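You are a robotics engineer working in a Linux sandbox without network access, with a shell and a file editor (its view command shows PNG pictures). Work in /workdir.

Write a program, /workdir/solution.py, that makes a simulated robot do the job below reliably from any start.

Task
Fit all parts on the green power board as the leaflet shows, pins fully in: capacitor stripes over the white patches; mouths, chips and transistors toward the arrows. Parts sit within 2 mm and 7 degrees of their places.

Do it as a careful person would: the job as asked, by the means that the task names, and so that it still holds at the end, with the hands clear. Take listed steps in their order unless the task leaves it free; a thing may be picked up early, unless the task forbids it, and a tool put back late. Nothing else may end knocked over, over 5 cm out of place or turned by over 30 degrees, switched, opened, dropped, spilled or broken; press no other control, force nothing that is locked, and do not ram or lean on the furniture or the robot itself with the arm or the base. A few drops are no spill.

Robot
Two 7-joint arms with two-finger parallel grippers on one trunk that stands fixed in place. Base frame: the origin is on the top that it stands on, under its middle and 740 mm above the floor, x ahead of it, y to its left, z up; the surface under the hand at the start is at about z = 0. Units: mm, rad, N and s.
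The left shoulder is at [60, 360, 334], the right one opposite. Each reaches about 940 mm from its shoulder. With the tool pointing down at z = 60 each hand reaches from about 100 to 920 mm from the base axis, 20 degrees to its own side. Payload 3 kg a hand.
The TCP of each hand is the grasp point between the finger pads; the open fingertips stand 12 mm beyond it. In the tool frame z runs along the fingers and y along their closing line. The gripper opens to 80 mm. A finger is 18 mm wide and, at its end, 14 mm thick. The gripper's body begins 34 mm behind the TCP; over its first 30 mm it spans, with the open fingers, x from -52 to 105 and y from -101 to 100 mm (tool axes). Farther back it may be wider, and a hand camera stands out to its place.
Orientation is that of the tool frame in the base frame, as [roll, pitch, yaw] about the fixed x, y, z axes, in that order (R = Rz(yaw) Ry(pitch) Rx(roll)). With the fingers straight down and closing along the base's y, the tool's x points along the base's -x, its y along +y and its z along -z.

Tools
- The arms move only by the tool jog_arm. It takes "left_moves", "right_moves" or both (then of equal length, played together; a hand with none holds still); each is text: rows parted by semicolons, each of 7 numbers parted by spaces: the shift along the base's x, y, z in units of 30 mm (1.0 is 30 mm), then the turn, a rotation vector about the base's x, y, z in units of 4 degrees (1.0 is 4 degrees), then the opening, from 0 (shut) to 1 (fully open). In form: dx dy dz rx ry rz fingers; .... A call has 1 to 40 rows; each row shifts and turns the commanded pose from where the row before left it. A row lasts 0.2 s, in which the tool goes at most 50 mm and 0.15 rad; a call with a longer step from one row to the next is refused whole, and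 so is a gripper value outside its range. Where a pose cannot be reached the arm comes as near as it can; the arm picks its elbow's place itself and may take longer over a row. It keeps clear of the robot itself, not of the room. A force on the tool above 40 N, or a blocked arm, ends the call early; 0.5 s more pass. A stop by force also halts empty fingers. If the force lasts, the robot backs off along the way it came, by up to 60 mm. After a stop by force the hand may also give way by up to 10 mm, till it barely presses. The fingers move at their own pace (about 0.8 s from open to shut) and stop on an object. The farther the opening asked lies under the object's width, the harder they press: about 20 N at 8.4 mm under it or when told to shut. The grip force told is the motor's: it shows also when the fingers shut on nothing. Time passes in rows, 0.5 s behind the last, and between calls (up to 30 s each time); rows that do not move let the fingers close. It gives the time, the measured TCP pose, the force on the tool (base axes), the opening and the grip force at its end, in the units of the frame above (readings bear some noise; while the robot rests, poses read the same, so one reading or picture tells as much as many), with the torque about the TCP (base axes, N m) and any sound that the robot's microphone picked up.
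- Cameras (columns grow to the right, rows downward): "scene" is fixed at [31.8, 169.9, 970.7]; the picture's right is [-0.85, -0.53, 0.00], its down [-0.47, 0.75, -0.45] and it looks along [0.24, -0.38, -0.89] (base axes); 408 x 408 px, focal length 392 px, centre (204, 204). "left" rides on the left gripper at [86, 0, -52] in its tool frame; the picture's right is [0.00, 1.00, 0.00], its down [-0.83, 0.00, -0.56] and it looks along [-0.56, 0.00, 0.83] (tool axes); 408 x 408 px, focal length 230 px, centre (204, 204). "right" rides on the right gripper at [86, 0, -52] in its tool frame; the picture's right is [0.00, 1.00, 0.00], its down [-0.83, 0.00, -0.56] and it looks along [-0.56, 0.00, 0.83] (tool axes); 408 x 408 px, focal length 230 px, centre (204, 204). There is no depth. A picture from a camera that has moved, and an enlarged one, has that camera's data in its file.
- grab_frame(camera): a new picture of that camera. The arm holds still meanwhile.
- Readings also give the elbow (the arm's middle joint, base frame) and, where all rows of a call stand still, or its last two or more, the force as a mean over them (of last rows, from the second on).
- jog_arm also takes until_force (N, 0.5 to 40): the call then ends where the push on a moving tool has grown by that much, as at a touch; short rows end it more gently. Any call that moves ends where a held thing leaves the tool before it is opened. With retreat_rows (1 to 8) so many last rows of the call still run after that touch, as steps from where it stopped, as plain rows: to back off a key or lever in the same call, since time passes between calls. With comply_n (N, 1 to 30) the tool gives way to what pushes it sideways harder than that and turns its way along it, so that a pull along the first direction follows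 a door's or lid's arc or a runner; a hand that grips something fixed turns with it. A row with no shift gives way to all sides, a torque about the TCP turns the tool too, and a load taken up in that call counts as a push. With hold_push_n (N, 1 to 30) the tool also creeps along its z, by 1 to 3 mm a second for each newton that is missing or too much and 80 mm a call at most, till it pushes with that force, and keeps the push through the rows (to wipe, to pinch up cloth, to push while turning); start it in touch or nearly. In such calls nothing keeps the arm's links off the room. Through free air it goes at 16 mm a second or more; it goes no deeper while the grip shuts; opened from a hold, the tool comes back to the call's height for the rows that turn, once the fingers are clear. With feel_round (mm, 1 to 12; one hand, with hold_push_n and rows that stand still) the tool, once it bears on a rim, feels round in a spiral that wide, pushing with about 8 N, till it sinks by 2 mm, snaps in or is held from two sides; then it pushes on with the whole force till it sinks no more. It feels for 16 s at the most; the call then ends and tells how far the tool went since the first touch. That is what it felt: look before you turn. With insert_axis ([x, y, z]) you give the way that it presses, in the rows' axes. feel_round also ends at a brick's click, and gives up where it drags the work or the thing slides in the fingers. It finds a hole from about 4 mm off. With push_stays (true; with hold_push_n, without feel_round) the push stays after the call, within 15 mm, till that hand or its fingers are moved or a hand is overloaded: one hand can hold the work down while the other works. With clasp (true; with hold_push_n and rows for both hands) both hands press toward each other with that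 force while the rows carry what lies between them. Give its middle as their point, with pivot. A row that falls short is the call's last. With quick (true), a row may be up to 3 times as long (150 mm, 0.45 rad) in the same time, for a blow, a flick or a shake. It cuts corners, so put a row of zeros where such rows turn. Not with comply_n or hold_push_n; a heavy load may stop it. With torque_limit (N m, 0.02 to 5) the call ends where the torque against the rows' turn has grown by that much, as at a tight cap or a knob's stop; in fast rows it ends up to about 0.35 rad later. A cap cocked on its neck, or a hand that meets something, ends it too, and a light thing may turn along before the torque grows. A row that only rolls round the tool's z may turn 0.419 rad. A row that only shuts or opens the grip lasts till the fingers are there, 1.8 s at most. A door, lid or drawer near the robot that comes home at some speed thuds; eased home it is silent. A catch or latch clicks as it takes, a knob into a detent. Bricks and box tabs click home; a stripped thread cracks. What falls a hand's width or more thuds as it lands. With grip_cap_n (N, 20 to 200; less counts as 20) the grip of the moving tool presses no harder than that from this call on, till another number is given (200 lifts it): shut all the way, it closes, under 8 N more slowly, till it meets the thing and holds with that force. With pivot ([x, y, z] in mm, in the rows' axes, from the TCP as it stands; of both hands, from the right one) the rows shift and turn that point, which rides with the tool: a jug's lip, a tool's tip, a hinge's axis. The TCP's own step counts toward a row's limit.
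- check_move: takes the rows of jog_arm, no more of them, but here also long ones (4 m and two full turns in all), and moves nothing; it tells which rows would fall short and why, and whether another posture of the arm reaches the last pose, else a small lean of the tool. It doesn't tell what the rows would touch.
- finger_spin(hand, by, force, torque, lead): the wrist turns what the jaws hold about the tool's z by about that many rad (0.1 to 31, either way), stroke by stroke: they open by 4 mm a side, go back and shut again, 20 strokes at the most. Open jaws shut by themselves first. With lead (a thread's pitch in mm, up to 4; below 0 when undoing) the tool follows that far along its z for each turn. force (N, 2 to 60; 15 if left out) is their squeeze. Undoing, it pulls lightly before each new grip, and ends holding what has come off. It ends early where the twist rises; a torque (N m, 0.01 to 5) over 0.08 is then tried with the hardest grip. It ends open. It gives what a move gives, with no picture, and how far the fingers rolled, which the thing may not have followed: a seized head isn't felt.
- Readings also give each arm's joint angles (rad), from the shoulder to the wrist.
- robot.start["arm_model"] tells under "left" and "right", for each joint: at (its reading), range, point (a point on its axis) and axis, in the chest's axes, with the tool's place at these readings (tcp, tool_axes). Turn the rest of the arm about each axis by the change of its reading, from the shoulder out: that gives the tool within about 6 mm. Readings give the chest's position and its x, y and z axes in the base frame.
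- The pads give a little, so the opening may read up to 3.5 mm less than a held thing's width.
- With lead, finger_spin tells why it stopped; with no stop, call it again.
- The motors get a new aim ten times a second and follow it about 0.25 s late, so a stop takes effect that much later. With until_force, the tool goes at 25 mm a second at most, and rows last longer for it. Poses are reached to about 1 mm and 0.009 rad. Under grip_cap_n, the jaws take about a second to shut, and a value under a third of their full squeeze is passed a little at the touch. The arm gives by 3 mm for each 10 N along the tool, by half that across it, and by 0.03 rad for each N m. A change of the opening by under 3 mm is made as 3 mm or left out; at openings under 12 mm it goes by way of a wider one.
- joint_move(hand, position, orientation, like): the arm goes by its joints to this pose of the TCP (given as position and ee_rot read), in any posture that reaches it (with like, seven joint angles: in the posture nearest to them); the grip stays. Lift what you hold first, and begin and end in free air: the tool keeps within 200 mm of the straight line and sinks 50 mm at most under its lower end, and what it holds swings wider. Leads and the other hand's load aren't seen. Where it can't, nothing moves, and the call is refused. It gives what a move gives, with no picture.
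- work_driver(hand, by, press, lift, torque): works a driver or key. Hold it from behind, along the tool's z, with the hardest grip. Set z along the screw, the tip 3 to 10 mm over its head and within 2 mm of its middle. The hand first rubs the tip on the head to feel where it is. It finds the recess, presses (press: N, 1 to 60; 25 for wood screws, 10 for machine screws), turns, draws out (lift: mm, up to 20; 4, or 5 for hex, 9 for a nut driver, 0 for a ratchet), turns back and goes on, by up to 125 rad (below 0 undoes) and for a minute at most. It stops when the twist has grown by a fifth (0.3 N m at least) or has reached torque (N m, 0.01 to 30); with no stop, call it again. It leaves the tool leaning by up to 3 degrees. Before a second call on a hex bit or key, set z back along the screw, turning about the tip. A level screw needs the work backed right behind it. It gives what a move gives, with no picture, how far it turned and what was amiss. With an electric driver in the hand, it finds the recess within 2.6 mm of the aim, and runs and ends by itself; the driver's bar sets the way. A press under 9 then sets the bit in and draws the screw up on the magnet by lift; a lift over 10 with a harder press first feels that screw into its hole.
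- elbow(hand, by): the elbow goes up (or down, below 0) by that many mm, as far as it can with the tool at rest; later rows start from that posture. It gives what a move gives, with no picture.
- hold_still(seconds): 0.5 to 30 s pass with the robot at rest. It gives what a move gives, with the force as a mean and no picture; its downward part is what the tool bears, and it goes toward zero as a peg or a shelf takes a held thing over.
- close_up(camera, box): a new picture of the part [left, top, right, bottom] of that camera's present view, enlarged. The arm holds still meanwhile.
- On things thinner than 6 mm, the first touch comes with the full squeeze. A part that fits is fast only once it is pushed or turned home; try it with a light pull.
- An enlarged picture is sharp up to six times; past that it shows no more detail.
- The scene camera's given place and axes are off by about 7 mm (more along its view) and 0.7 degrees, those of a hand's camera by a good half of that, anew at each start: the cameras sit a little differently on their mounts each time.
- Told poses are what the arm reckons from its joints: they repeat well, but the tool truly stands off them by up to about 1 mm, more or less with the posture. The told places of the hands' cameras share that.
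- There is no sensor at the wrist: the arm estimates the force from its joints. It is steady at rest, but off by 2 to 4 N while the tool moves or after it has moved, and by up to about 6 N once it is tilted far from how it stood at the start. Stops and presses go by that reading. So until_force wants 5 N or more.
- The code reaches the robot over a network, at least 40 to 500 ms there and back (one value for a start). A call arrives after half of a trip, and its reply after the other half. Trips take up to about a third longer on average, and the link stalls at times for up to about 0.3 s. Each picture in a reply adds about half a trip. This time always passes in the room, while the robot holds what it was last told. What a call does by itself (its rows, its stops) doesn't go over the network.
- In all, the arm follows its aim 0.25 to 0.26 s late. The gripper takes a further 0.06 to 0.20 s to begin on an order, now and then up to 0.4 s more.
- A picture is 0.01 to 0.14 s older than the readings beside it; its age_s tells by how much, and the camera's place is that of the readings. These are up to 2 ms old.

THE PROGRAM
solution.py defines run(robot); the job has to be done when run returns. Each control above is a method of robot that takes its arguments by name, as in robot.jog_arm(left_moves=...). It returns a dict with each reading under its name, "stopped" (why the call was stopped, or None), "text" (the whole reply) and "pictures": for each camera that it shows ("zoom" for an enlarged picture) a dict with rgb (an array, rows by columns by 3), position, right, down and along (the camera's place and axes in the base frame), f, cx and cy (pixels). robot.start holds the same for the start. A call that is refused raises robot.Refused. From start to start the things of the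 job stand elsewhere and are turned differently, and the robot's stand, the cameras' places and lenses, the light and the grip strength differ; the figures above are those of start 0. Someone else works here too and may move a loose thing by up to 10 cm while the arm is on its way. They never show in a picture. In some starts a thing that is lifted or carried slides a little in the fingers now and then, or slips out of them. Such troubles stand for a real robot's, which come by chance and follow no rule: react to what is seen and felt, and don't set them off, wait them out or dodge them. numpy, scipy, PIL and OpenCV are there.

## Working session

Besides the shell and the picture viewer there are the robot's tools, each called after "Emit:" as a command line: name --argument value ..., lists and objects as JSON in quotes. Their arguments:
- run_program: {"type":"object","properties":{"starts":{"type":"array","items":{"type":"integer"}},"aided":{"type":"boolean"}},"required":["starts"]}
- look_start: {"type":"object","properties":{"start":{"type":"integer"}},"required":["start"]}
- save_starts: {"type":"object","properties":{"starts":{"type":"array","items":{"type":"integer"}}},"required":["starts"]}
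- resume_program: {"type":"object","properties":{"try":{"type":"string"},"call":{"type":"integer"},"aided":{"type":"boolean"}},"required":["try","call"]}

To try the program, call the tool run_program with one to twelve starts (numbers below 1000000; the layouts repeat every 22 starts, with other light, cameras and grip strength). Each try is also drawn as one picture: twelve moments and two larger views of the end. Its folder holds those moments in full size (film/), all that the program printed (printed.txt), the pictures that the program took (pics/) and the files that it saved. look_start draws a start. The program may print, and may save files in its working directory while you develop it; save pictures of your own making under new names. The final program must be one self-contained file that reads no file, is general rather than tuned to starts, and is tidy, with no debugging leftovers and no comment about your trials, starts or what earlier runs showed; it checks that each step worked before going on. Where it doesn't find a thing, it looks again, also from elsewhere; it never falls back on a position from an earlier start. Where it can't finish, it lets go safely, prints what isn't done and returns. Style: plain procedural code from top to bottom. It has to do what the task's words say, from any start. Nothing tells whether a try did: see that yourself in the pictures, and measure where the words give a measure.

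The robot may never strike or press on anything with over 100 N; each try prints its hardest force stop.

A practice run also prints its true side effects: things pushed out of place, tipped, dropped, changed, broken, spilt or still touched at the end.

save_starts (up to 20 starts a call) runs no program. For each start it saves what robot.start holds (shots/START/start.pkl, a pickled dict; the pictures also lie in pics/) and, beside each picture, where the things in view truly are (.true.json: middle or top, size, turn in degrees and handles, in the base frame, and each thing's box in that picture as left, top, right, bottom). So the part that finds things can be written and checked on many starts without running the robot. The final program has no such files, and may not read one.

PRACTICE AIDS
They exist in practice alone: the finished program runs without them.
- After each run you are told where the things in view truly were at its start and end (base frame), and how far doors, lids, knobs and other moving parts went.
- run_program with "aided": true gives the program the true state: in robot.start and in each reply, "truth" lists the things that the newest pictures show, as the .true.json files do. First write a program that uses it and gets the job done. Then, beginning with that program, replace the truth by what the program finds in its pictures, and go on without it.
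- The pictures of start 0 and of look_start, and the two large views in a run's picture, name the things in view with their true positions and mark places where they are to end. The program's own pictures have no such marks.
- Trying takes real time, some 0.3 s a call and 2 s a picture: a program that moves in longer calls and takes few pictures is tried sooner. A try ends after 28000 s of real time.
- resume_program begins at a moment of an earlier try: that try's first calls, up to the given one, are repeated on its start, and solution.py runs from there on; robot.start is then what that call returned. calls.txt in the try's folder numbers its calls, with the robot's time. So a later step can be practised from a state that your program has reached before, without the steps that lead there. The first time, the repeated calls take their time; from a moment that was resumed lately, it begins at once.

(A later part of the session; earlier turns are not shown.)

```bash
cd /workdir && cat src/p0_head.py src/p1_data.py src/p2_arm.py src/p6_survey.py
```

```text
"""Fits the 19 parts of the power board, in the order of the leaflet.

Each part is found by fitting its 3-D model to pictures of the hand cameras. A part that lies on its
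side is taken by its foot and handed to the other hand, which holds it from the top. The held part
is measured with both cameras, set into its holes by touch, and looked at again.

Units are mm and degrees; poses are 4 x 4 matrices. A part's frame has its origin in the middle of
its underside, z up, and its front (stripe, mouths, chips, transistor) toward -y. The board's frame
has x along the rows of holes and y toward the leaflet.
"""
import itertools

import cv2
import numpy as np
from scipy import ndimage
from scipy.optimize import least_squares
from scipy.spatial import ConvexHull
from scipy.spatial.transform import Rotation

HANDS = ("left", "right")
OTHER = {"left": "right", "right": "left"}
S = {}  # the state of this run: the robot, its last reading, and all that has been seen so far


# ---------------------------------------------------------------- poses

def shift(x, y, z):
    T = np.eye(4)
    T[:3, 3] = x, y, z
    return T


def twist(vector, offset=(0, 0, 0)):
    """The pose with this rotation vector (rad) and this offset."""
    T = shift(*offset)
    T[:3, :3] = cv2.Rodrigues(np.asarray(vector, float))[0]
    return T


def turn(axis, degrees):
    return twist(np.eye(3)["xyz".index(axis)] * np.radians(degrees))


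def inverse(T):
    out = np.eye(4)
    out[:3, :3] = T[:3, :3].T
    out[:3, 3] = -T[:3, :3].T @ T[:3, 3]
    return out


def carry(T, points):
    return np.asarray(points, float) @ T[:3, :3].T + T[:3, 3]


def placed(T, point):
    """The pose with the orientation of T and its origin at the point."""
    out = T.copy()
    out[:3, 3] = point
    return out


def unit(v):
    return v / np.maximum(np.linalg.norm(v, axis=-1, keepdims=True), 1e-9)


def difference(A, B):
    """Shift and rotation vector (rad), in base axes, that lead from pose A to pose B."""
    return np.r_[B[:3, 3] - A[:3, 3], Rotation.from_matrix(B[:3, :3] @ A[:3, :3].T).as_rotvec()]


def apart(A, B):
    """Distance and angle between two poses."""
    d = difference(A, B)
    return np.linalg.norm(d[:3]), np.degrees(np.linalg.norm(d[3:]))


def angle(a, b):
    return np.degrees(np.arccos(np.clip(np.dot(a, b), -1, 1)))


DOWN = turn("y", 180)


# ---------------------------------------------------------------- the board, the bench and the hand

BOARD_TOP = 21.8
FOAM_TOP = 8
TALLEST = 36
PIN_LENGTH = 4.5

# The places of the leaflet, in its order: kind, x, y and turn on the board.
PLACES = [
    ("relay", -97, 0, 0), ("film capacitor", -11, 50, 0), ("film capacitor", 91, 50, 0),
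    ("fuse holder", -59, 50, 0),
    ("orange terminal", 115, -48, 90), ("green terminal", -107, 46, -90),
    ("drum inductor", 81, -48, 0), ("drum inductor", 49, -48, 0),
    ("small capacitor", -55, -48, 0), ("small capacitor", -30, -48, 0),
    ("small capacitor", -5, -48, 0), ("small capacitor", 20, -48, 0),
    ("control card", -97, -48, 0), ("transformer", 65, 0, 0), ("ring choke", 40, 50, 0),
    ("large capacitor", -53, 0, 0), ("large capacitor", -15, 0, 0),
    ("heat sink", 24, 0, 90), ("heat sink", 107, 0, -90),
]

PINS = {
    "relay": [(-10, -4), (-10, 4), (10, 0)],
    "film capacitor": [(-11, 0), (11, 0)],
    "fuse holder": [(-11, 0), (11, 0)],
    "orange terminal": [(-4, 0), (4, 0)],
    "green terminal": [(-8, 0), (0, 0), (8, 0)],
    "drum inductor": [(-5, 0), (5, 0)],
    "small capacitor": [(0, -4), (0, 4)],
    "control card": [(-12, 0), (-4, 0), (12, 0)],
    "transformer": [(-12, 14), (0, 14), (12, 14), (-10, -14), (10, -14)],
    "ring choke": [(-10, -6), (-10, 6), (10, -6), (10, 6)],
    "large capacitor": [(0, -5), (0, 5)],
    "heat sink": [(-12.6, 0), (12.6, 0)],
}

# What stands on the bench, in the board's frame: x from, to, y from, to, height.
FURNITURE = [
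    (-140, 140, -75, 75, 25), (-121, 121, -75, 75, BOARD_TOP),  # the board's carrier
    (-490, -331, 213, 460, 130), (346, 506, 213, 460, 130),  # bins
    (585, 700, -560, 560, 2000), (-900, 700, 452, 560, 2000),  # walls
]
LEAFLETS = [(-219, 216), (-900, -608)]  # x from, to; they lean back at 60 degrees from y = 245
MAP_CORNER = np.array([-900, -560])
MAP_SIZE = (1600, 1120)
MAST = (-60, 0, 68)  # x, y and radius, in the base frame

# The hand as boxes in the tool frame; a finger's y counts from its pad.
FINGER = [(-9, 9, 0, 14, -1, 12), (-9.5, 9.5, 0, 18, -8, -1), (-10, 10, 4, 22, -15, -8), (-10.5, 10.5, 9, 25, -34, -15)]
PALM = [(-19, 19, -102, 102, -108, -34), (-53, -19, -17, 17, -81, -42), (72, 109, -14, 14, -84, -47),
        (19, 80, -5, 5, -99, -70), (-45, 45, -95, 45, -160, -108)]
ARM_RADII = np.array([90, 62, 62, 60, 60, 60, 62, 65, 60, 60, 65, 62, 72, 55, 62, 55, 48, 40, 45, 42, 24, 28])
ARM_MARGIN = 8
JOINT_MARGIN = 0.06  # rad
TUCKED = np.array([0, -1.3, 0, 2.7, 0, 1.74, 0])  # the joint angles of an arm that waits
ROUND = ("drum inductor", "small capacitor", "large capacitor")
EITHER_WAY = ("film capacitor", "fuse holder", "drum inductor", "ring choke")

# ---------------------------------------------------------------- the arms

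def read_arm_model():
    start = S["robot"].start
    chest = shift(*start["chest position"])
    chest[:3, :3] = np.array(start["chest axes"]).T
    S["arms"] = {}
    for hand in HANDS:
        m = start["arm_model"][hand]
        tool = shift(*m["tcp"])
        tool[:3, :3] = Rotation.from_matrix(np.array(m["tool_axes"]).T).as_matrix()
        S["arms"][hand] = dict(at=np.array(m["at"]), range=np.array(m["range"]), tool=chest @ tool,
                               point=carry(chest, m["point"]), axis=unit(np.array(m["axis"]) @ chest[:3, :3].T))


def forward(hand, q):
    """Tool pose at these joint angles, and a point and the axis of each joint."""
    m = S["arms"][hand]
    R, p = np.eye(3), np.zeros(3)
    points, axes = np.empty((7, 3)), np.empty((7, 3))
    for i, step in enumerate(Rotation.from_rotvec(m["axis"] * (q - m["at"])[:, None]).as_matrix()):
        points[i], axes[i] = R @ m["point"][i] + p, R @ m["axis"][i]
        R = R @ step
        p = points[i] - R @ m["point"][i]
    T = shift(*p)
    T[:3, :3] = R
    return T @ m["tool"], points, axes


def posture(hand, T, near=None):
    """Joint angles for a tool pose, with the elbow up and some way from the joints' ends, or None."""
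    m = S["arms"][hand]
    low, high = m["range"][:, 0] + JOINT_MARGIN, m["range"][:, 1] - JOINT_MARGIN
    wrist = T[:3, 3] - 207 * T[:3, 2] - m["point"][0]
    if not 150 < np.linalg.norm(wrist) < 800:
        return None
    if near is None:
        q = np.array([np.arctan2(wrist[1], wrist[0]) * m["axis"][0, 2], 0.2, 0, 2.0, 0, 1.0, 0])
        q[6] = difference(forward(hand, q)[0], T)[3:] @ forward(hand, q)[2][6]
    else:
        q = np.array(near, float)
    for _ in range(40):
        now, points, axes = forward(hand, q)
        error = difference(now, T) / [300, 300, 300, 1, 1, 1]
        if np.abs(error).max() < 0.001:
            q[6] = (q[6] - low[6]) % (2 * np.pi) + low[6]
            return q if q[6] < high[6] else None
        J = np.r_[np.cross(axes, now[:3, 3] - points).T / 300, axes.T]
        J[:, :6] *= (q[:6] > low[:6]) & (q[:6] < high[:6]) | ((J.T @ error)[:6] * (low + high - 2 * q)[:6] > 0)
        back = J.T @ np.linalg.inv(J @ J.T + 0.001 * np.eye(6))
        step = back @ error + (np.eye(7) - back @ J)[:, 2] * -q[2] * min(0.5, 5 * np.abs(error).max())
        q += step / max(1, 2 * np.abs(step).max())
        q[:6] = np.clip(q[:6], low[:6], high[:6])
    return None


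def command(name, **arguments):
    """Calls the robot, keeps its reading, and notes where a part has left the fingers."""
    before = {hand: tool(hand)[:3, 3] for hand in HANDS}
    reply = getattr(S["robot"], name)(**arguments)
    if "left_position" in reply:
        S["reading"] = reply
        for hand in HANDS:
            if S["held"][hand] and gap(hand) < 0.6:
                S["held"][hand], S["lost at"] = None, [tool(hand)[:3, 3], before[hand]]
    return reply


def tool(hand):
    T = shift(*S["reading"][hand + "_position"])
    T[:3, :3] = Rotation.from_euler("xyz", S["reading"][hand + "_ee_rot"]).as_matrix()
    return T


def joints(hand):
    return np.array(S["reading"][hand + "_joint angles"])


def gap(hand):
    return S["reading"][hand + "_finger_gap"]


def row(move, opening):
    """A row of jog_arm for a shift and rotation vector."""
    return " ".join("%.5f" % x for x in (*move[:3] / 30, *np.degrees(move[3:]) / 4, opening / 80))


def rows_through(hand, poses, step):
    """Rows of jog_arm that lead from the commanded pose through these poses."""
    rows, last = [], S["aim"][hand]
    for T in poses:
        d = difference(last, T)
        n = int(np.ceil(max(np.linalg.norm(d[:3]) / step, np.linalg.norm(d[3:]) / 0.14, 1e-6)))
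        rows += [row(d / n, S["opening"][hand])] * n
        last = T
    return rows


def follow(hand, poses, step=42.0, **options):
    """Moves through the poses; tells whether the hand got to the last without a stop."""
    rows = rows_through(hand, poses, step)
    for i in range(0, len(rows), 40):
        reply = command("jog_arm", **{hand + "_moves": ";".join(rows[i:i + 40])}, **options)
        if reply["stopped"]:
            S["aim"][hand] = tool(hand)
            return False
    S["aim"][hand] = poses[-1]
    distance, turned = apart(tool(hand), poses[-1])
    if distance > 5 or turned > 2:
        S["aim"][hand] = tool(hand)
        return False
    return True

# ---------------------------------------------------------------- looking for the loose parts

SURVEY = [(-390, -160), (-390, 150), (-130, 150), (-130, -160), (130, -160), (130, 150), (390, 150), (390, -160)]
FARTHER = [(-620, -160), (-620, 150), (-280, 300), (0, 0), (280, 300), (500, 0), (280, -330), (0, -300), (-280, -330)]
FROM_ABOVE = [(400, 90), (400, 70), (330, 60)]  # distances and elevations of the camera
FROM_ASIDE = [(340, 65), (340, 55), (300, 90)]
FROM_NEAR = [(230, 90), (230, 75), (320, 90), (320, 70), (230, 60), (400, 60)]


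def pixel_grid(view):
    return np.stack(np.meshgrid(*[np.arange(len(view["rgb"]))] * 2), -1)


def open_bench(view):
    """The pixels of a picture in which neither furniture nor the hand's own fingers hide the bench."""
    pixels, fingers = pixel_grid(view), np.zeros(view["bare"].shape, np.uint8)
    for side in (1, -1):
        boxes = [(-13, 13, -3, 21, -15, 15), (-16, 16, 5, 55, -40, -15)]
        corners = np.vstack([block("black", b[0:2], b[2:4], b[4:6])[1] for b in boxes]) + [0, view["gap"] / 2, 0]
        outline = np.rint(project(view, carry(view["tool"], corners * [1, side, 1]))).astype(np.int32)
        cv2.fillConvexPoly(fingers, cv2.convexHull(outline), 1)
    hidden = [S["furniture"][map_cells(on_level(view, pixels, z))] > z for z in (10, 20, 45, 75, 100, 128, 180)]
    return ~np.any(hidden, axis=0) & (fingers == 0)


def things_in(view):
    """The pixels that show neither mat nor foam, without specks, seams and the holes in the foam."""
    scale = view["f"] / view["camera"][2, 3]
    mask = cv2.morphologyEx((view["bare"] < 0.3).astype(np.uint8), cv2.MORPH_CLOSE, disc(0.7 * scale))
    return cv2.morphologyEx(mask, cv2.MORPH_OPEN, disc(2.8 * scale))


def silhouette(fit, view, margin):
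    """The pixels of a fitted part, and those within a margin of it."""
    outline = np.rint(project(view, carry(fit["pose"], MODELS[fit["kind"]]["corners"]))).astype(np.int32)
    own = cv2.fillConvexPoly(np.zeros(view["bare"].shape, np.uint8), cv2.convexHull(outline), 1)
    return cv2.dilate(own, disc(margin * view["f"] / view["camera"][2, 3])) > 0


def surroundings(fit, view):
    """The shares of bare bench, and of the part's own colour, just round a fit."""
    around = silhouette(fit, view, 4) & ~silhouette(fit, view, 2)
    if not around.any():
        return 0, 1
    bare = view["bare"][around]
    return bare.mean(), (likeness(view["rgb"][around], MARKS[fit["kind"]][0][0]) * (1 - bare)).mean()


def stands_out(fit, view):
    """Whether a fit is a thing of its own, and not just a corner of something bigger of its colour."""
    return surroundings(fit, view)[1] < 0.4


def note_bench(view, without=None):
    """Enters in the maps where a picture shows foam and loose things, leaving out the part of one fit."""
    things, usable = things_in(view), open_bench(view).astype(np.uint8)
    i, j = map_cells(on_level(view, [(0, 0), (0, 407), (407, 0), (407, 407)], 0))
    i, j = np.meshgrid(np.arange(i.min(), i.max() + 1), np.arange(j.min(), j.max() + 1), indexing="ij")
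    cells = np.stack([i + MAP_CORNER[0], j + MAP_CORNER[1], np.full_like(i, FOAM_TOP)], -1)
    pixels = project(view, carry(S["board"], cells))
    seen = sample(usable, pixels, cv2.BORDER_CONSTANT) > 0
    known = seen & (sample(view["pads"] | (1 - things), pixels) > 0)
    S["foam"][i[known], j[known]] = sample(view["pads"], pixels)[known]
    if without:
        things[silhouette(without, view, 3)] = 0
    S["clutter"][i[seen], j[seen]] = TALLEST * sample(things, pixels)[seen]
    underside = carry(without["pose"], MODELS[without["kind"]]["corners"])[:, 2].min() if without else 0
    if underside > FOAM_TOP + 3:  # what the part lies on is no higher than that
        near = np.linalg.norm((carry(S["board"], cells) - middle_of(without))[..., :2], axis=2) < 40
        S["clutter"][i[near], j[near]] = np.minimum(S["clutter"][i[near], j[near]], int(underside))


def rough_fit(kind, view, spot, reach):
    tries = [refine(kind, set_down(kind, T, view["camera"][:3, 3]), [view], (3, 2), trust=ON_BENCH)
             for _, T in match_templates(kind, view, spot, reach, RESTING)[:2]]
    return max(tries, key=lambda f: f["score"])


def spot_parts(view, kinds):
    """Rough fits of all parts of these kinds that a picture from far above may show."""
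    scale = view["f"] / view["camera"][2, 3]
    things = things_in(view)
    things[cv2.dilate(cv2.morphologyEx(things, cv2.MORPH_OPEN, disc(24 * scale)), disc(scale)) > 0] = 0
    things *= open_bench(view)
    density = cv2.GaussianBlur(things.astype(np.float32), (0, 0), 5 * scale)
    peaks = np.argwhere((density > 0.45) & (density == cv2.dilate(density, disc(12 * scale))))[:, ::-1]
    areas = {paint: cv2.boxFilter(likeness(view["rgb"], paint) * things, -1, (int(40 * scale),) * 2) * 1600 for paint in PAINTS}
    fits, done = [], []
    for pixel in peaks:
        spot = on_level(view, pixel, 12)
        if all(np.linalg.norm(spot - other) > 10 for other in done):
            done.append(spot)
            fits += [rough_fit(kind, view, spot, 14) for kind in kinds
                     if any(areas[paint][pixel[1], pixel[0]] > least for paint, least in MARKS[kind])]
    return [f for f in fits if f["colours"] > 0.1 and stands_out(f, view)]


def middle_of(fit):
    return carry(fit["pose"], MODELS[fit["kind"]]["middle"])


def lies_near(fit, spot, distance):
    return np.linalg.norm((middle_of(fit) - spot)[:2]) < distance


def is_loose(fit):
    """Whether a fit is not just one of the parts that are in the board already."""
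    return not any(lies_near(fit, (S["board"] @ place_pose(n))[:3, 3], 11) for n in S["fitted"])


def quality(fit):
    return fit["colours"] + 2 * fit["edges"]


def sort_out(fits):
    """The fits, the best first, with a mark on those whose place a better one explains."""
    kept = []
    for fit in sorted(fits, key=lambda f: -f["score"]):
        near = [other for other in kept if lies_near(other, middle_of(fit), 14)]
        if all(other["kind"] != fit["kind"] for other in near):
            kept.append(dict(fit, rival=bool(near)))
    return sorted(kept, key=lambda f: f["rival"] - quality(f))


def convincing(fit):
    return fit["colours"] > 0.05 and fit["edges"] > 0.25


def scan(target, kinds, stands):
    """Looks over a stretch of the bench and notes the parts of these kinds that lie there."""
    view = look(target * [1, 1, 0], 190, stands)
    if view:
        note_bench(view)
        S["seen"] = sort_out(S["seen"] + spot_parts(view, kinds))
        map_heights()


def scan_board(kind):
    """Looks for a part that has fallen on the board."""
    view = look(S["board"][:3, 3], 150, FROM_ASIDE[::-1])
    spots = carry(S["board"], [(x, y, BOARD_TOP + 8) for x in range(-120, 121, 30) for y in range(-60, 61, 30)])
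    fits = [rough_fit(kind, view, spot, 18) for spot in spots] if view else []
    S["seen"] = sort_out(S["seen"] + sort_out([f for f in fits if is_loose(f) and convincing(f)])[:2])


def survey(kinds, spots, stands):
    for x, y in spots:
        scan(carry(S["board"], [x, y, 0]), kinds, stands)


def examine(candidate):
    """A close look at a part that was seen from afar: its likeliest fits and the picture, or None if it is not there."""
    kind, spot = candidate["kind"], middle_of(candidate)
    S["seen"] = [fit for fit in S["seen"] if fit is not candidate]
    view = look(spot, 80, FROM_NEAR)
    for reach in (16, 60) if view else ():
        fits = recognise(kind, view, spot, reach)
        if not (convincing(fits[0]) and quality(fits[0]) > 0.9 and is_loose(fits[0]) and stands_out(fits[0], view)):
            continue
        there = middle_of(fits[0])
        rivals = [recognise(other, view, there, 14)[0]
                  for other in {f["kind"] for f in S["seen"] if lies_near(f, there, 14)} - {kind}]
        if all(rival["score"] < fits[0]["score"] or not lies_near(rival, there, 12) for rival in rivals):
            aside = surroundings(fits[0], view)[0] < 0.4 and look(there, 60, [(200, 55), (260, 55), (260, 45)])
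            if aside:
                fits[0] = best_height(fits[0], [view, dict(aside, slack=np.eye(3))])
            S["seen"] = [f for f in S["seen"] if not lies_near(f, there, 12)]
            note_bench(view, fits[0])
            map_heights()
            return fits, view
    return None


def locate(kind):
    """Finds a loose part of this kind, looking farther and farther afield."""
    lost = S.pop("lost at", [])
    if lost:
        for spot in np.linspace(*lost, 1 + int(np.linalg.norm((lost[0] - lost[1])[:2]) / 150)):
            scan(spot, [kind], FROM_ASIDE[::-1])
        scan_board(kind)
    for stage in range(7):
        missed = []
        while candidate := next((fit for fit in S["seen"] if fit["kind"] == kind), None):
            if found := examine(candidate):
                return found
            missed.append(middle_of(candidate))
        if stage == 0 and missed:
            scan(missed[0], [kind], FROM_ASIDE[::-1])
        elif stage == 2:
            scan_board(kind)
        elif 0 < stage < 6:
            survey([kind], FARTHER if stage in (3, 5) else SURVEY, FROM_ABOVE if stage < 4 else FROM_ASIDE)
    return None
```

```bash
cd /workdir && cat src/p7_plan.py src/p3_world.py
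```

```text
# ---------------------------------------------------------------- choosing grips
# A grip is a dict: the tool's pose in the part's frame, the part's width there, and a cost.

STANDOFF = 45  # from here the hand looks at a part before it closes in
APPROACH = 110  # from here it comes straight at the other hand
HOVER = 44  # a part's height over its place, clear of all that is fitted
SPARE = 9  # how much wider than a part the fingers are while it changes hands
RELEASE = 5  # how much they open over the board


def pad_contact(kind, pose):
    """The grip with this tool pose, centred on the part, or None if the pads would not hold there."""
    skin = MODELS[kind]["skin"]
    x, y, z = carry(inverse(pose), skin[:, :3]).T
    passed = (np.abs(x) < 9.8) & (z < 12.5)
    if passed.sum() < 20:
        return None
    low, high = y[passed].min(), y[passed].max()
    facing, pad = skin[:, 3:6] @ pose[:3, 1], (np.abs(x) < 9) & (z < 12) & (z > -8)
    flat = np.c_[skin[:, :3] @ np.cross(pose[:3, 1], [0, 0, 1]), skin[:, 2]]
    patches = [flat[pad & (y > high - 1.4) & (facing > 0.9)], flat[pad & (y < low + 1.4) & (facing < -0.9)]]
    if min(map(len, patches)) < 8:
        return None
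    first, last = np.maximum(*(p.min(0) for p in patches)) - 0.5, np.minimum(*(p.max(0) for p in patches)) + 0.5
    across, upward = last - first
    if across < 4 or upward < 5 or kind in ROUND and min(-first[0], last[0]) < 3:
        return None
    cost = max(7 - across, 0) / 4 + max(16 - across, 0) / 40 + max(13 - upward, 0) / 10
    return dict(pose=pose @ shift(0, (low + high) / 2, 0), width=high - low, cost=cost)


def grip_poses(kind, slants, levels):
    """Tool poses that come at the part's axis at these slants from its top, and at these levels."""
    for closing, slant, level in itertools.product(range(0, 360, 15 if kind in ROUND else 90), slants, levels):
        yield turn("z", closing) @ shift(0, 0, level) @ turn("y", slant) @ DOWN @ shift(0, 0, -6), slant


def hand_room(T, opening, margin):
    """How far the hand is over what lies under it, with this margin round the fingers."""
    return min(headroom(carry(T, finger_skin(opening)), margin), headroom(carry(T, PALM_SKIN), 3))


def seat_effort(hand, number, grip):
    """What it costs to set a part into its place with this grip, or None if that can't be done."""
    seat = S["board"] @ place_pose(number) @ grip["pose"]
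    if seat[2, 2] > -0.8 or hand_room(seat, grip["width"] + RELEASE, 1) < 1.2:
        return None
    work = effort(hand, [seat, shift(0, 0, HOVER) @ seat])
    return None if work is None else work + 0.5 * (hand_room(seat, grip["width"] + RELEASE, 3) < 1.2)


def seating_grips(number):
    """The grips from the top with which either hand can set a part into its place, the best first."""
    kind, found = PLACES[number][0], []
    for pose, slant in grip_poses(kind, (0, -12, 12, -24, 24), np.arange(9, 2 * MODELS[kind]["middle"][2], 2.5)):
        grip = pad_contact(kind, pose)
        for hand in HANDS if grip else ():
            work = seat_effort(hand, number, grip)
            if work is not None:
                found.append(dict(grip, hand=hand, use="seat", cost=grip["cost"] + work + abs(slant) / 25))
    return sorted(found, key=lambda grip: grip["cost"])


def lifted(T):
    """Where a part is taken from this pose: mostly up, and somewhat back along the fingers."""
    return shift(0, 0, 25) @ back(T, 25)


def pick_cost(hand, pose, grip):
    """The grip with its opening and its cost for taking up a part that lies at this pose, or None."""
    T = pose @ grip["pose"]
    lean = angle(T[:3, 2], [0, 0, -1])
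    for spare, margin, extra in ((10, 3, 0), (7, 3, 0.2), (6, 1, 0.6), (4, 1, 1.2)) if lean < 52 else ():
        if all(hand_room(back(T, d), grip["width"] + spare, margin) > 0.9 for d in (0, 12, 25, STANDOFF)):
            work = effort(hand, [T, back(T, STANDOFF), lifted(T)])
            if work is None:
                return None
            return dict(grip, hand=hand, opening=grip["width"] + spare, cost=grip["cost"] + work + extra + (lean / 35) ** 2)
    return None


def picking_grips(kind, pose):
    """All grips with which either hand can take up a part as it lies, the best first."""
    height, found = 2 * MODELS[kind]["middle"][2], []
    slants = [sign * slant for slant in (15, 30, 45, 60, 75, 90, 100, 110, 120, 135, 160) for sign in (1, -1)] + [0, 180]
    for grip_pose, slant in grip_poses(kind, slants, (-2.5, 0, height / 2, height - 8, height)):
        T = pose @ grip_pose
        if T[2, 2] > -0.62:
            continue
        width = (pad_contact(kind, grip_pose) or {"width": None})["width"]
        for margin in (3, 1) if width else ():
            short = 1.2 - min(headroom(carry(T, finger_skin(width + spare)), margin) for spare in (0, 5, 10 if margin == 3 else 6))
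            grip = short < 9 and pad_contact(kind, back(grip_pose, max(short, 0) / -T[2, 2]))
            options = [pick_cost(hand, pose, grip) for hand in HANDS] if grip else []
            if any(options):
                found += filter(None, options)
                break
    return sorted(found, key=lambda grip: grip["cost"])


def rough_grips(kind, pose):
    """Grips from any side, which hold a part just well enough to move it out of a tight spot."""
    model, found = MODELS[kind], []
    points = carry(pose, np.vstack([model["skin"][:, :3], model["pins"], model["tips"]]))
    middle = carry(pose, model["middle"])
    for heading, lean, aside in itertools.product(range(0, 360, 10), (0, -15, -25, 15, 30, 42), (0, -7, 7)):
        T = placed(turn("z", heading) @ turn("y", lean) @ DOWN, middle) @ shift(aside, 0, -7)
        along = np.abs(T[:3, 1] @ pose[:3, :3])
        askew = np.degrees(np.arccos(min(1, max(along[2], np.hypot(*along[:2]) if kind in ROUND else along[:2].max()))))
        x, y, z = carry(inverse(T), points).T
        passed = (np.abs(x) < 10) & (z < 13)
        if passed.sum() < 20:
            continue
        low, high = y[passed].min(), y[passed].max()
        T = T @ shift(0, (low + high) / 2, 0)
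        short = max(0, 1.2 - min(headroom(carry(T, finger_skin(high - low + spare)), 1) for spare in (0, 6))) / -T[2, 2]
        pad = (np.abs(x) < 9) & (z + short < 10.5)
        if short < 9 and (pad & (y < low + 1.5)).any() and (pad & (y > high - 1.5)).any():
            cost = 2 + (askew / 22) ** 2 + short / 4 + abs(aside) / 10 + 1.5 * (along[2] > 0.7)
            grip = dict(pose=inverse(pose) @ back(T, short), width=high - low, cost=cost, rough=True)
            found += filter(None, [pick_cost(hand, pose, grip) for hand in HANDS])
    return sorted(found, key=lambda grip: grip["cost"])


def sticks_in_foam(kind, pose):
    tips = carry(pose, MODELS[kind]["tips"])
    low = tips[tips[:, 2] < FOAM_TOP + 1.5]
    return pose[2, 2] > 0.6 and S["foam"][map_cells(low[:, None] + 3 * BALL)].any()


def tilted(T, fulcrum, degrees):
    """The tool's pose tilted sideways over a spot under one of its fingers."""
    side = unit((fulcrum - T[:3, 3]) @ T[:3, 1] * T[:3, 1])
    return twist(np.cross([0, 0, 1], side) * np.radians(degrees), fulcrum) @ shift(*-fulcrum) @ T


def prying_grips(kind, pose):
    """Grips with one fingertip on the foam, over which the hand can tilt and so draw the pins out."""
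    points, found = carry(pose, MODELS[kind]["skin"][:, :3]), []
    ahead = np.degrees(np.arctan2(pose[1, 0], pose[0, 0]))
    for heading, slant, side in itertools.product(range(0, 360, 15 if kind in ROUND else 90), (0, -15, 15, 28), (1, -1)):
        T = placed(turn("z", ahead + heading) @ turn("y", slant) @ DOWN, carry(pose, [0, 0, 10])) @ shift(0, 0, 2)
        T = back(T, (FOAM_TOP + 1.5 - carry(T, finger_skin(0))[:, 2].min()) / -T[2, 2])
        across = carry(inverse(T), points)[:, 1]
        T, width = T @ shift(0, (across.min() + across.max()) / 2, 0), np.ptp(across)
        fulcrum = carry(T, [-9 * np.sign(round(T[2, 0], 1)), side * (width / 2 + 11), 12])
        if not S["foam"][map_cells(fulcrum + 3 * BALL)].all():
            continue
        for hand in HANDS:
            grip = pick_cost(hand, pose, dict(pose=inverse(pose) @ T, width=width, cost=width / 20))
            for degrees in range(30, 14, -3) if grip else ():
                end = tilted(T, fulcrum, degrees)
                if headroom(carry(end, PALM_SKIN), 3) > 5 and effort(hand, [T, end]) is not None:
                    found.append(dict(grip, use="pry", rough=True, fulcrum=fulcrum, degrees=degrees, cost=grip["cost"] - degrees / 8))
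                    break
    return found


def box_distance(points, boxes):
    return np.maximum(boxes[:, 0::2] - points[:, None], points[:, None] - boxes[:, 1::2]).max(2).min()


def hands_fit(giving, taking):
    """Whether two hands can hold one part with these grips, and come and go without touching."""
    for palms in (False, True):
        for still, moving in ((giving, taking), (taking, giving)):
            points = np.vstack([finger_skin(still["width"])] + [PALM_SKIN] * palms)
            boxes = np.vstack([finger_boxes(moving["width"], moving["width"] + SPARE)] + [PALM] * palms) - [0, 0, 0, 0, 40, 0]
            if box_distance(carry(inverse(moving["pose"]) @ still["pose"], points), boxes) < 2:
                return False
    return True


def finger_clash(giving, taking):
    """A quick test that sorts out most pairs of grips: whether the fingertips are in each other's way."""
    tips = [(x, y * (giving["width"] / 2 + 7), z) for x in (-9, 9) for y in (-1, 1) for z in (0, 6, 12)]
    boxes = finger_boxes(taking["width"], taking["width"] + SPARE)
    return box_distance(carry(inverse(taking["pose"]) @ giving["pose"], tips), boxes) < 2


def best_taking(giving, seating, near=None):
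    """The best of the seating grips with which the other hand can take a part over, if possible near a given one."""
    for taking in seating if near is None else sorted(seating, key=lambda grip: grip["cost"] + apart(grip["pose"], near)[1] / 40):
        if taking["hand"] != giving["hand"] and not finger_clash(giving, taking) and hands_fit(giving, taking):
            return taking
    return None


def has_failed(hand, T, failed):
    return any(hand == other and apart(T, at)[0] < 25 and apart(T, at)[1] < 20 for other, at in failed)


def untried(grips, pose, failed, ready):
    """The grips unlike those that have failed, the best first; those that a ready hand has little way to cost less."""
    found = []
    for grip in filter(None, grips):
        T = pose @ grip["pose"]
        if not has_failed(grip["hand"], T, failed):
            detour = 0 if ready is None else min(apart(T, tool(ready))[1] / 50, 0.8) if grip["hand"] == ready else 1
            found.append(dict(grip, cost=grip["cost"] + detour))
    return sorted(found, key=lambda grip: grip["cost"])


def choose_grip(kind, pose, seating, failed, ready=None):
    """The best grip for a loose part. Its "use" is "seat", "hand over", "move", "pry" or "slide"."""
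    options = untried(prying_grips(kind, pose), pose, failed, ready) if sticks_in_foam(kind, pose) else []
    if options:
        return options[0]
    options = untried([pick_cost(grip["hand"], pose, grip) for grip in seating], pose, failed, ready)
    picking = untried(picking_grips(kind, pose), pose, failed, ready)
    options += [dict(grip, use="move", cost=grip["cost"] + 4) for grip in picking[:1]]
    for grip in [grip for grip in picking if grip["pose"][2, 2] > -0.3 and grip["pose"][2, 0] < 0][:40]:
        if not seating or grip["cost"] + 0.5 + seating[0]["cost"] > min(option["cost"] for option in options):
            break
        taking = best_taking(grip, seating)
        if taking:
            options.append(dict(grip, use="hand over", cost=grip["cost"] + taking["cost"] + 0.5))
    options = options or [dict(grip, use="move") for grip in untried(rough_grips(kind, pose), pose, failed, ready)]
    return min(options, key=lambda grip: grip["cost"]) if options else choose_slide(kind, pose, failed)


def choose_slide(kind, pose, failed):
    """For a part that no grip gets at: where shut fingers can press on it, and the way on which they draw it out."""
    H, points = S["heights"][0], carry(pose, MODELS[kind]["skin"][::3, :3])
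    middle, ground = carry(pose, MODELS[kind]["middle"]), max(points[:, 2].min(), 0) + 3
    tall, low = (cv2.distanceTransform((H < z).astype(np.uint8), cv2.DIST_L2, 5) for z in (60, ground))
    ways = []
    for heading, length in itertools.product(range(0, 360, 15), (20, 35, 50, 70)):
        way = carry(turn("z", heading), [length, 0, 0])
        if all(H[map_cells(points + way * k)].max() < ground for k in np.linspace(12 / length, 1, 6)):
            cell = map_cells(middle + way)
            ways.append((length / 400 - min(tall[cell] / 110, 1) - min(low[cell] / 45, 1), way))
    tops = points[points[:, 2] > points[:, 2].max() - 2.5]
    tops = [tops[np.argmin(np.linalg.norm(tops - middle - carry(turn("z", h), [r, 0, 0]), axis=1))]
            for r, h in [(0, 0)] + [(r, h) for r in (7, 12) for h in range(0, 360, 60)]]
    tries = sum(np.linalg.norm(at[:3, 3] - middle) < 35 for _, at in failed)
    for _, way in sorted(ways, key=lambda item: item[0])[tries:][:12]:
        for top, lean, heading in itertools.product(tops, (0, -15, -25, 20, 40), range(0, 360, 15)):
            T = placed(turn("z", heading) @ turn("y", lean) @ DOWN, top) @ shift(-9 * np.sign(lean), 0, -12)
            poses = [back(T, STANDOFF), T, shift(*way / 2) @ T, shift(*way) @ T, lifted(shift(*way) @ T)]
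            if all(hand_room(P, 0, 3) > 3.5 for P in poses):
                works = {hand: effort(hand, poses) for hand in HANDS if not has_failed(hand, T, failed)}
                hands = sorted((hand for hand in works if works[hand] is not None), key=works.get)
                if hands:
                    return dict(pose=inverse(pose) @ T, hand=hands[0], use="slide", way=way, width=0, opening=0, cost=9)
    return None


def free_spots():
    """Spots of the bare mat with room round them, those within easy reach of both arms first."""
    spots = np.array([(x, y, 0.0) for x in range(180, 600, 20) for y in range(-420, 421, 20)])
    spots = spots[S["heights"][20][map_cells(spots[:, None] + np.array([(x, y, 0) for x, y in arc(14, step=45)]))].max(1) < 1]
    tall = cv2.distanceTransform((S["heights"][0] < 60).astype(np.uint8), cv2.DIST_L2, 5)[map_cells(spots)]
    costs, chosen = np.hypot(spots[:, 0] - 400, spots[:, 1]) + 4 * np.maximum(130 - tall, 0), []
    for spot in spots[np.argsort(costs)]:
        if all(np.linalg.norm(spot - other) > 50 for other in chosen):
            chosen.append(spot)
    return chosen[:10]


def rest_spot(hand, kind, grip, seating):
    """A pose of the tool at which it can leave the held part on free ground, to be taken up better from there."""
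    model, pose = MODELS[kind], tool(hand) @ inverse(grip["pose"])
    up, options = -grip["pose"][:3, 2], []
    sides = [unit(up * [1, 1, 0])] if kind in ROUND else [sign * axis for axis in np.eye(3)[:2] for sign in (1, -1)]
    sides = [side for side in (np.eye(3)[2], -np.eye(3)[2], *sides) if side @ up > 0.7] or [up]
    rests_at = [twist(unit(np.cross(pose[:3, :3] @ side, [0, 0, 1])) * np.radians(angle(pose[2, :3], side))) @ pose for side in sides]
    for spot in free_spots():
        for rest, heading in itertools.product(rests_at, range(0, 360, 45)):
            there = placed(turn("z", heading) @ rest, spot) @ shift(*-model["middle"])
            there = shift(0, 0, -carry(there, model["corners"])[:, 2].min()) @ there
            T = there @ grip["pose"]
            short = max(0, 1.5 - hand_room(T, grip["width"] + SPARE, 3))
            T = shift(0, 0, short) @ T
            work = effort(hand, [T, back(T, STANDOFF), shift(0, 0, STANDOFF) @ T]) if short < 10 else None
            if work is not None:
                options.append((work + short / 3 + len(options) / 16, T, there))
        if len(options) > 16:
            break
    options.sort(key=lambda option: option[0])
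    for _, T, there in options[:10] if seating else ():
        if (choose_grip(kind, there, seating, []) or {}).get("use") in ("seat", "hand over"):
            return T, there
    return options[0][1:] if options else None


def meeting(poses):
    """A pose of a part at which each hand can take its pose relative to it (given by hand), or None."""
    a, b = poses["left"][:3, 2], poses["right"][:3, 2]
    across = unit(b - a)
    up = unit(np.cross(np.cross(across, -a - b + 0.01 * poses["left"][:3, 0]), across))
    level = np.eye(4)
    level[:3, :3] = np.cross(across, up), across, up
    spots = carry(S["board"], [(x, y, 150) for x in (-280, -230, -330, -400, 280, 230, 330) for y in (35, 90)])
    best = (np.inf, None)
    for spot in sorted(spots, key=lambda p: np.hypot(p[0] - 400, p[1])):
        for heading, pitch, roll in itertools.product((0, -25, 25), (0, -25), (0, -20, 20)):
            part = placed(turn("z", heading) @ turn("y", pitch) @ turn("x", roll) @ level, spot)
            ways = {hand: [part @ poses[hand], back(part @ poses[hand], APPROACH)] for hand in HANDS}
            cost = (abs(heading) + abs(pitch) + abs(roll)) / 150
            if cost > best[0] or not all(hand_is_clear(hand, T, 20) for hand in HANDS for T in ways[hand]):
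                continue
            works = [effort(hand, ways[hand]) for hand in HANDS]
            if None not in works and cost + max(works) < best[0]:
                left, right = (posture(hand, ways[hand][0]) for hand in HANDS)
                if arm_room("left", posture("left", ways["left"][1], left), right) > 25:
                    best = (cost + max(works), part)
        if best[0] < 0.5:
            break
    return best[1]

# ---------------------------------------------------------------- keeping clear of things

def box_skin(box, spacing):
    """Points on the faces of a box."""
    axes = [np.linspace(box[i], box[i + 1], int(np.ceil((box[i + 1] - box[i]) / spacing)) + 1) for i in (0, 2, 4)]
    points = np.stack(np.meshgrid(*axes, indexing="ij"), -1).reshape(-1, 3)
    return points[((points == box[0::2]) | (points == box[1::2])).any(1)]


FINGER_SKIN = np.vstack([box_skin(b, 4.6) for b in FINGER])
PALM_SKIN = np.vstack([box_skin(np.add(b, [-2, 2, -2, 2, -1, 1]), 12) for b in PALM])
BALL = unit(np.array([p for p in itertools.product((-1, 0, 1), repeat=3) if any(p)], float))


def finger_skin(opening):
    one = FINGER_SKIN + [0, opening / 2, 0]
    return np.vstack([one, one * [1, -1, 1]])


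def finger_boxes(least, most):
    """The boxes that both fingers sweep between two openings."""
    one = np.array(FINGER) + [0, 0, least / 2, most / 2, 0, 0]
    return np.vstack([one, one[:, [0, 1, 3, 2, 4, 5]] * [1, 1, -1, -1, 1, 1]])


def place_pose(number):
    _, x, y, degrees = PLACES[number]
    return shift(x, y, BOARD_TOP) @ turn("z", degrees)


def map_cells(points):
    cells = np.rint(carry(inverse(S["board"]), points)[..., :2] - MAP_CORNER).astype(int)
    return np.clip(cells[..., 0], 0, MAP_SIZE[0] - 1), np.clip(cells[..., 1], 0, MAP_SIZE[1] - 1)


def map_furniture():
    """Heights of the bench and of what stands fixed on it, on a 1 mm grid."""
    H = np.zeros(MAP_SIZE, np.float32)
    x0, y0 = MAP_CORNER
    for left, right in LEAFLETS:
        H[left - x0:right - x0, 245 - y0:] = np.minimum(1.75 * np.arange(MAP_SIZE[1] - 245 + y0), 265) + 2
    for left, right, near, far, height in FURNITURE:
        H[left - x0:right - x0 + 1, near - y0:far - y0 + 1] = height
    feet = [(*MAST, 2000)] + [(*S["arms"][hand]["point"][0, :2], 75, 140) for hand in HANDS]
    for x, y, radius, height in feet:
        i, j = map_cells([x, y, 0])
        cv2.circle(H, (int(j), int(i)), radius, height, -1)
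    S["furniture"] = H
    S["foam"] = np.zeros(MAP_SIZE, np.uint8)
    S["clutter"] = (H == 0).astype(np.uint8) * TALLEST  # what hasn't been seen bare counts as covered


def grown(H, radius):
    size = 2 * radius + 1
    shape = cv2.MORPH_ELLIPSE if radius < 10 else cv2.MORPH_RECT
    return cv2.dilate(H, cv2.getStructuringElement(shape, (size, size)))


def draw_part(H, kind, pose):
    for solid in MODELS[kind]["solids"]:
        corners = carry(pose, solid)
        i, j = map_cells(corners)
        i0, j0 = i.min(), j.min()
        patch = H[i0:i.max() + 1, j0:j.max() + 1]
        outline = cv2.convexHull(np.c_[j - j0, i - i0].astype(np.int32))
        np.maximum(patch, cv2.fillConvexPoly(np.zeros_like(patch), outline, float(corners[:, 2].max())), out=patch)


def map_heights():
    """Brings the height maps up to date: as they are, and grown by some safety margins."""
    known = np.zeros(MAP_SIZE, np.float32)
    for fit in S["seen"]:
        draw_part(known, fit["kind"], shift(0, 0, 4) @ fit["pose"])
    known, ground = grown(known, 10), FOAM_TOP * S["foam"]
    H = np.maximum(S["furniture"], np.where((S["clutter"] == TALLEST) & (known > 0), known, ground + S["clutter"]))
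    for number in S["fitted"]:
        draw_part(H, PLACES[number][0], S["board"] @ place_pose(number))
    S["heights"] = {radius: grown(H, radius) for radius in (0, 1, 3, 6, 20)}


def headroom(points, margin):
    """How far the lowest of these points is over whatever lies within the margin around it."""
    return (points[:, 2] - S["heights"][margin][map_cells(points)]).min()


def arm_balls(hand, q):
    """The arm as a chain of balls, in the order of ARM_RADII."""
    T, points, axes = forward(hand, q)
    shoulder, elbow, wrist = points[1], points[3], points[5]
    return np.array([shoulder - [0, 0, 250], shoulder - [0, 0, 165], shoulder - [0, 0, 80],
                     shoulder - 70 * axes[1], shoulder + 70 * axes[1], *np.linspace(shoulder, points[2], 4)[:3],
                     elbow - 55 * axes[3], elbow + 55 * axes[3], *np.linspace(elbow, wrist, 5)[1:4],
                     wrist - 45 * axes[5], wrist + 45 * axes[5],
                     *carry(T, [(0, 0, -215), (0, 0, -140), (0, -65, -70), (0, 0, -70), (0, 65, -70), (90, 0, -65), (0, 0, -15)])])


def ball_gaps(one, two):
    return np.linalg.norm(one[:, None] - two, axis=2) - ARM_RADII[:, None] - ARM_RADII


def arm_room(hand, q, other=None):
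    """The arm's least distance from its own foot and, at the given joint angles, the other arm; -1 if it meets the room."""
    middles = arm_balls(hand, q)
    if "heights" in S and headroom((middles[8:17, None] + ARM_RADII[8:17, None, None] * BALL).reshape(-1, 3), 6) < 5:
        return -1
    room = ball_gaps(middles, middles)[13:, :6].min()
    return room if other is None else min(room, ball_gaps(middles, arm_balls(OTHER[hand], other)).min())


def hand_is_clear(hand, T, margin):
    """Whether the hand, with room for a part if it holds one, keeps this margin."""
    if "heights" not in S:
        return T[2, 3] > 230
    skin = [PALM_SKIN[::2], finger_skin(S["opening"][hand])[::5]]
    if S["held"][hand]:
        skin.append(BALL * 26 + [0, 0, 14])
    return headroom(carry(T, np.vstack(skin)), margin) > margin


def strain(hand, q):
    """A cost for a posture: 0 where the arm is at ease."""
    ends = S["arms"][hand]["range"]
    room = np.minimum(q - ends[:, 0], ends[:, 1] - q)
    return 4 * np.maximum(0.3 - room, 0).sum() + 2 * max(1.3 - q[3], 0) + 2 * max(abs(q[2]) - 0.3, 0)


def effort(hand, poses, other=TUCKED):
    """What the worst of these poses costs the arm, or None if it does not get to all of them."""
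    q, worst = None, 0
    for T in poses:
        q, last = posture(hand, T, q), q
        if q is None or last is not None and np.abs(q - last).max() > 1:
            return None
        room = arm_room(hand, q, other)
        if room < ARM_MARGIN:
            return None
        worst = max(worst, strain(hand, q) + max(45 - room, 0) / 20)
    return worst


# ---------------------------------------------------------------- getting about

def back(T, distance):
    return T @ shift(0, 0, -distance)


def line(A, B, spacing=15):
    """Poses on the straight way from A to B."""
    d = difference(A, B)
    n = int(max(np.linalg.norm(d[:3]), 150 * np.linalg.norm(d[3:])) / spacing) + 1
    return [placed(twist(d[3:] * k) @ A, A[:3, 3] + d[:3] * k) for k in np.arange(1, n + 1) / n]


def swing_is_clear(hand, start, end):
    """Whether the arm can go straight from one set of joint angles to the other."""
    way = np.linspace(start, end, int(np.abs((end - start) * [1, 1, 1, 1, 0.7, 0.7, 0.5]).max() / 0.05) + 2)
    other = joints(OTHER[hand])
    least = min(30, arm_room(hand, start, other) - 3, arm_room(hand, end, other) - 3)
    return (all(hand_is_clear(hand, forward(hand, q)[0], 20) for q in way)
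            and all(arm_room(hand, q, other) > least for q in way[1::2]))


def route(hand, start, end):
    """Postures through which the arm can swing from one to the other, or None."""
    if swing_is_clear(hand, start, end):
        return [end]
    chance = np.random.default_rng(0)
    for attempt in range(100):
        via = start + (end - start) * (0.5 + (chance.random(7) - 0.5) * min(attempt / 10, 1))
        via[1:6] += (TUCKED - via)[1:6] * chance.random() * min(0.15 + attempt / 20, 1)
        if swing_is_clear(hand, via, end) and swing_is_clear(hand, start, via):
            return [via, end]
    return None


def swing(hand, end):
    """Moves the joints to these angles, in hops in which the tool goes nearly straight."""
    start = joints(hand)
    for count in range(1, 6):
        way = np.linspace(start, end, 2 * count + 1)
        spots = np.array([forward(hand, q)[0][:3, 3] for q in way])
        bulge = np.linalg.norm(spots[1::2] - (spots[:-1:2] + spots[2::2]) / 2, axis=1).max()
        if bulge < 140 and np.abs(end - start).max() < 2.6 * count:
            break
    for last, q in zip(way[::2], way[2::2]):
        T = forward(hand, q)[0]
        try:
            reply = command("joint_move", hand=hand, position=T[:3, 3].tolist(), like=q.tolist(),
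                            orientation=Rotation.from_matrix(T[:3, :3]).as_euler("xyz").tolist())
            arrived = not reply["stopped"] and apart(tool(hand), T)[0] < 5
            S["aim"][hand] = T if arrived else tool(hand)
        except S["robot"].Refused:
            steps = np.linspace(last, q, int(np.abs(q - last).max() / 0.08) + 2)[1:]
            arrived = follow(hand, [forward(hand, between)[0] for between in steps])
        if not arrived:
            return False
    return True


def gateways(hand, T, q):
    """Poses over or behind this one that are well in free air, with their postures, the nearest first."""
    found = []
    for distance in (0, 30, 60, 100, 150, 220):
        for gate in (shift(0, 0, distance) @ T, back(T, distance))[:2 if T[2, 2] < -0.5 else 1]:
            angles = posture(hand, gate, q) if distance else q
            if angles is not None and np.abs(angles - q).max() < 1 and hand_is_clear(hand, shift(0, 0, -15) @ gate, 20):
                if not distance or arm_room(hand, angles, joints(OTHER[hand])) > ARM_MARGIN:
                    found.append((gate, angles))
                    break
    return found


def travel(hand, T, goal=None):
    """Takes the hand through free air to a pose; tells whether it got there."""
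    goal = posture(hand, T) if goal is None else goal
    if goal is None or arm_room(hand, goal, joints(OTHER[hand])) < ARM_MARGIN:
        return False
    if np.abs(goal - joints(hand)).max() < 0.5 and all(hand_is_clear(hand, P, 6) for P in line(S["aim"][hand], T)):
        if follow(hand, [T]):
            return True
    exits, entries = gateways(hand, S["aim"][hand], joints(hand)), gateways(hand, T, goal)
    for rank in (0, 2) if exits and entries else ():
        (way_out, first), (way_in, last) = exits[min(rank, len(exits) - 1)], entries[min(rank, len(entries) - 1)]
        way = route(hand, first, last)
        if way:
            if apart(way_out, S["aim"][hand])[0] > 1:
                follow(hand, [way_out], step=30)
            if np.abs(joints(hand) - first).max() > 0.15:
                way = route(hand, joints(hand), last) or way
            return all(swing(hand, q) for q in way) and (apart(way_in, T)[0] < 1 or follow(hand, [T], step=30))
    return False


def park(hand):
    """Folds the arm over its own shoulder, out of the other one's way."""
    T = forward(hand, TUCKED)[0]
    if apart(S["aim"][hand], T)[0] < 1 or travel(hand, T, TUCKED):
        return True
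    follow(hand, [shift(0, 0, 60) @ S["aim"][hand]], step=15, until_force=20)
    return travel(hand, T, TUCKED)


def work_with(hand):
    if not park(OTHER[hand]) and park(hand):
        park(OTHER[hand])
    S["working"] = hand
```

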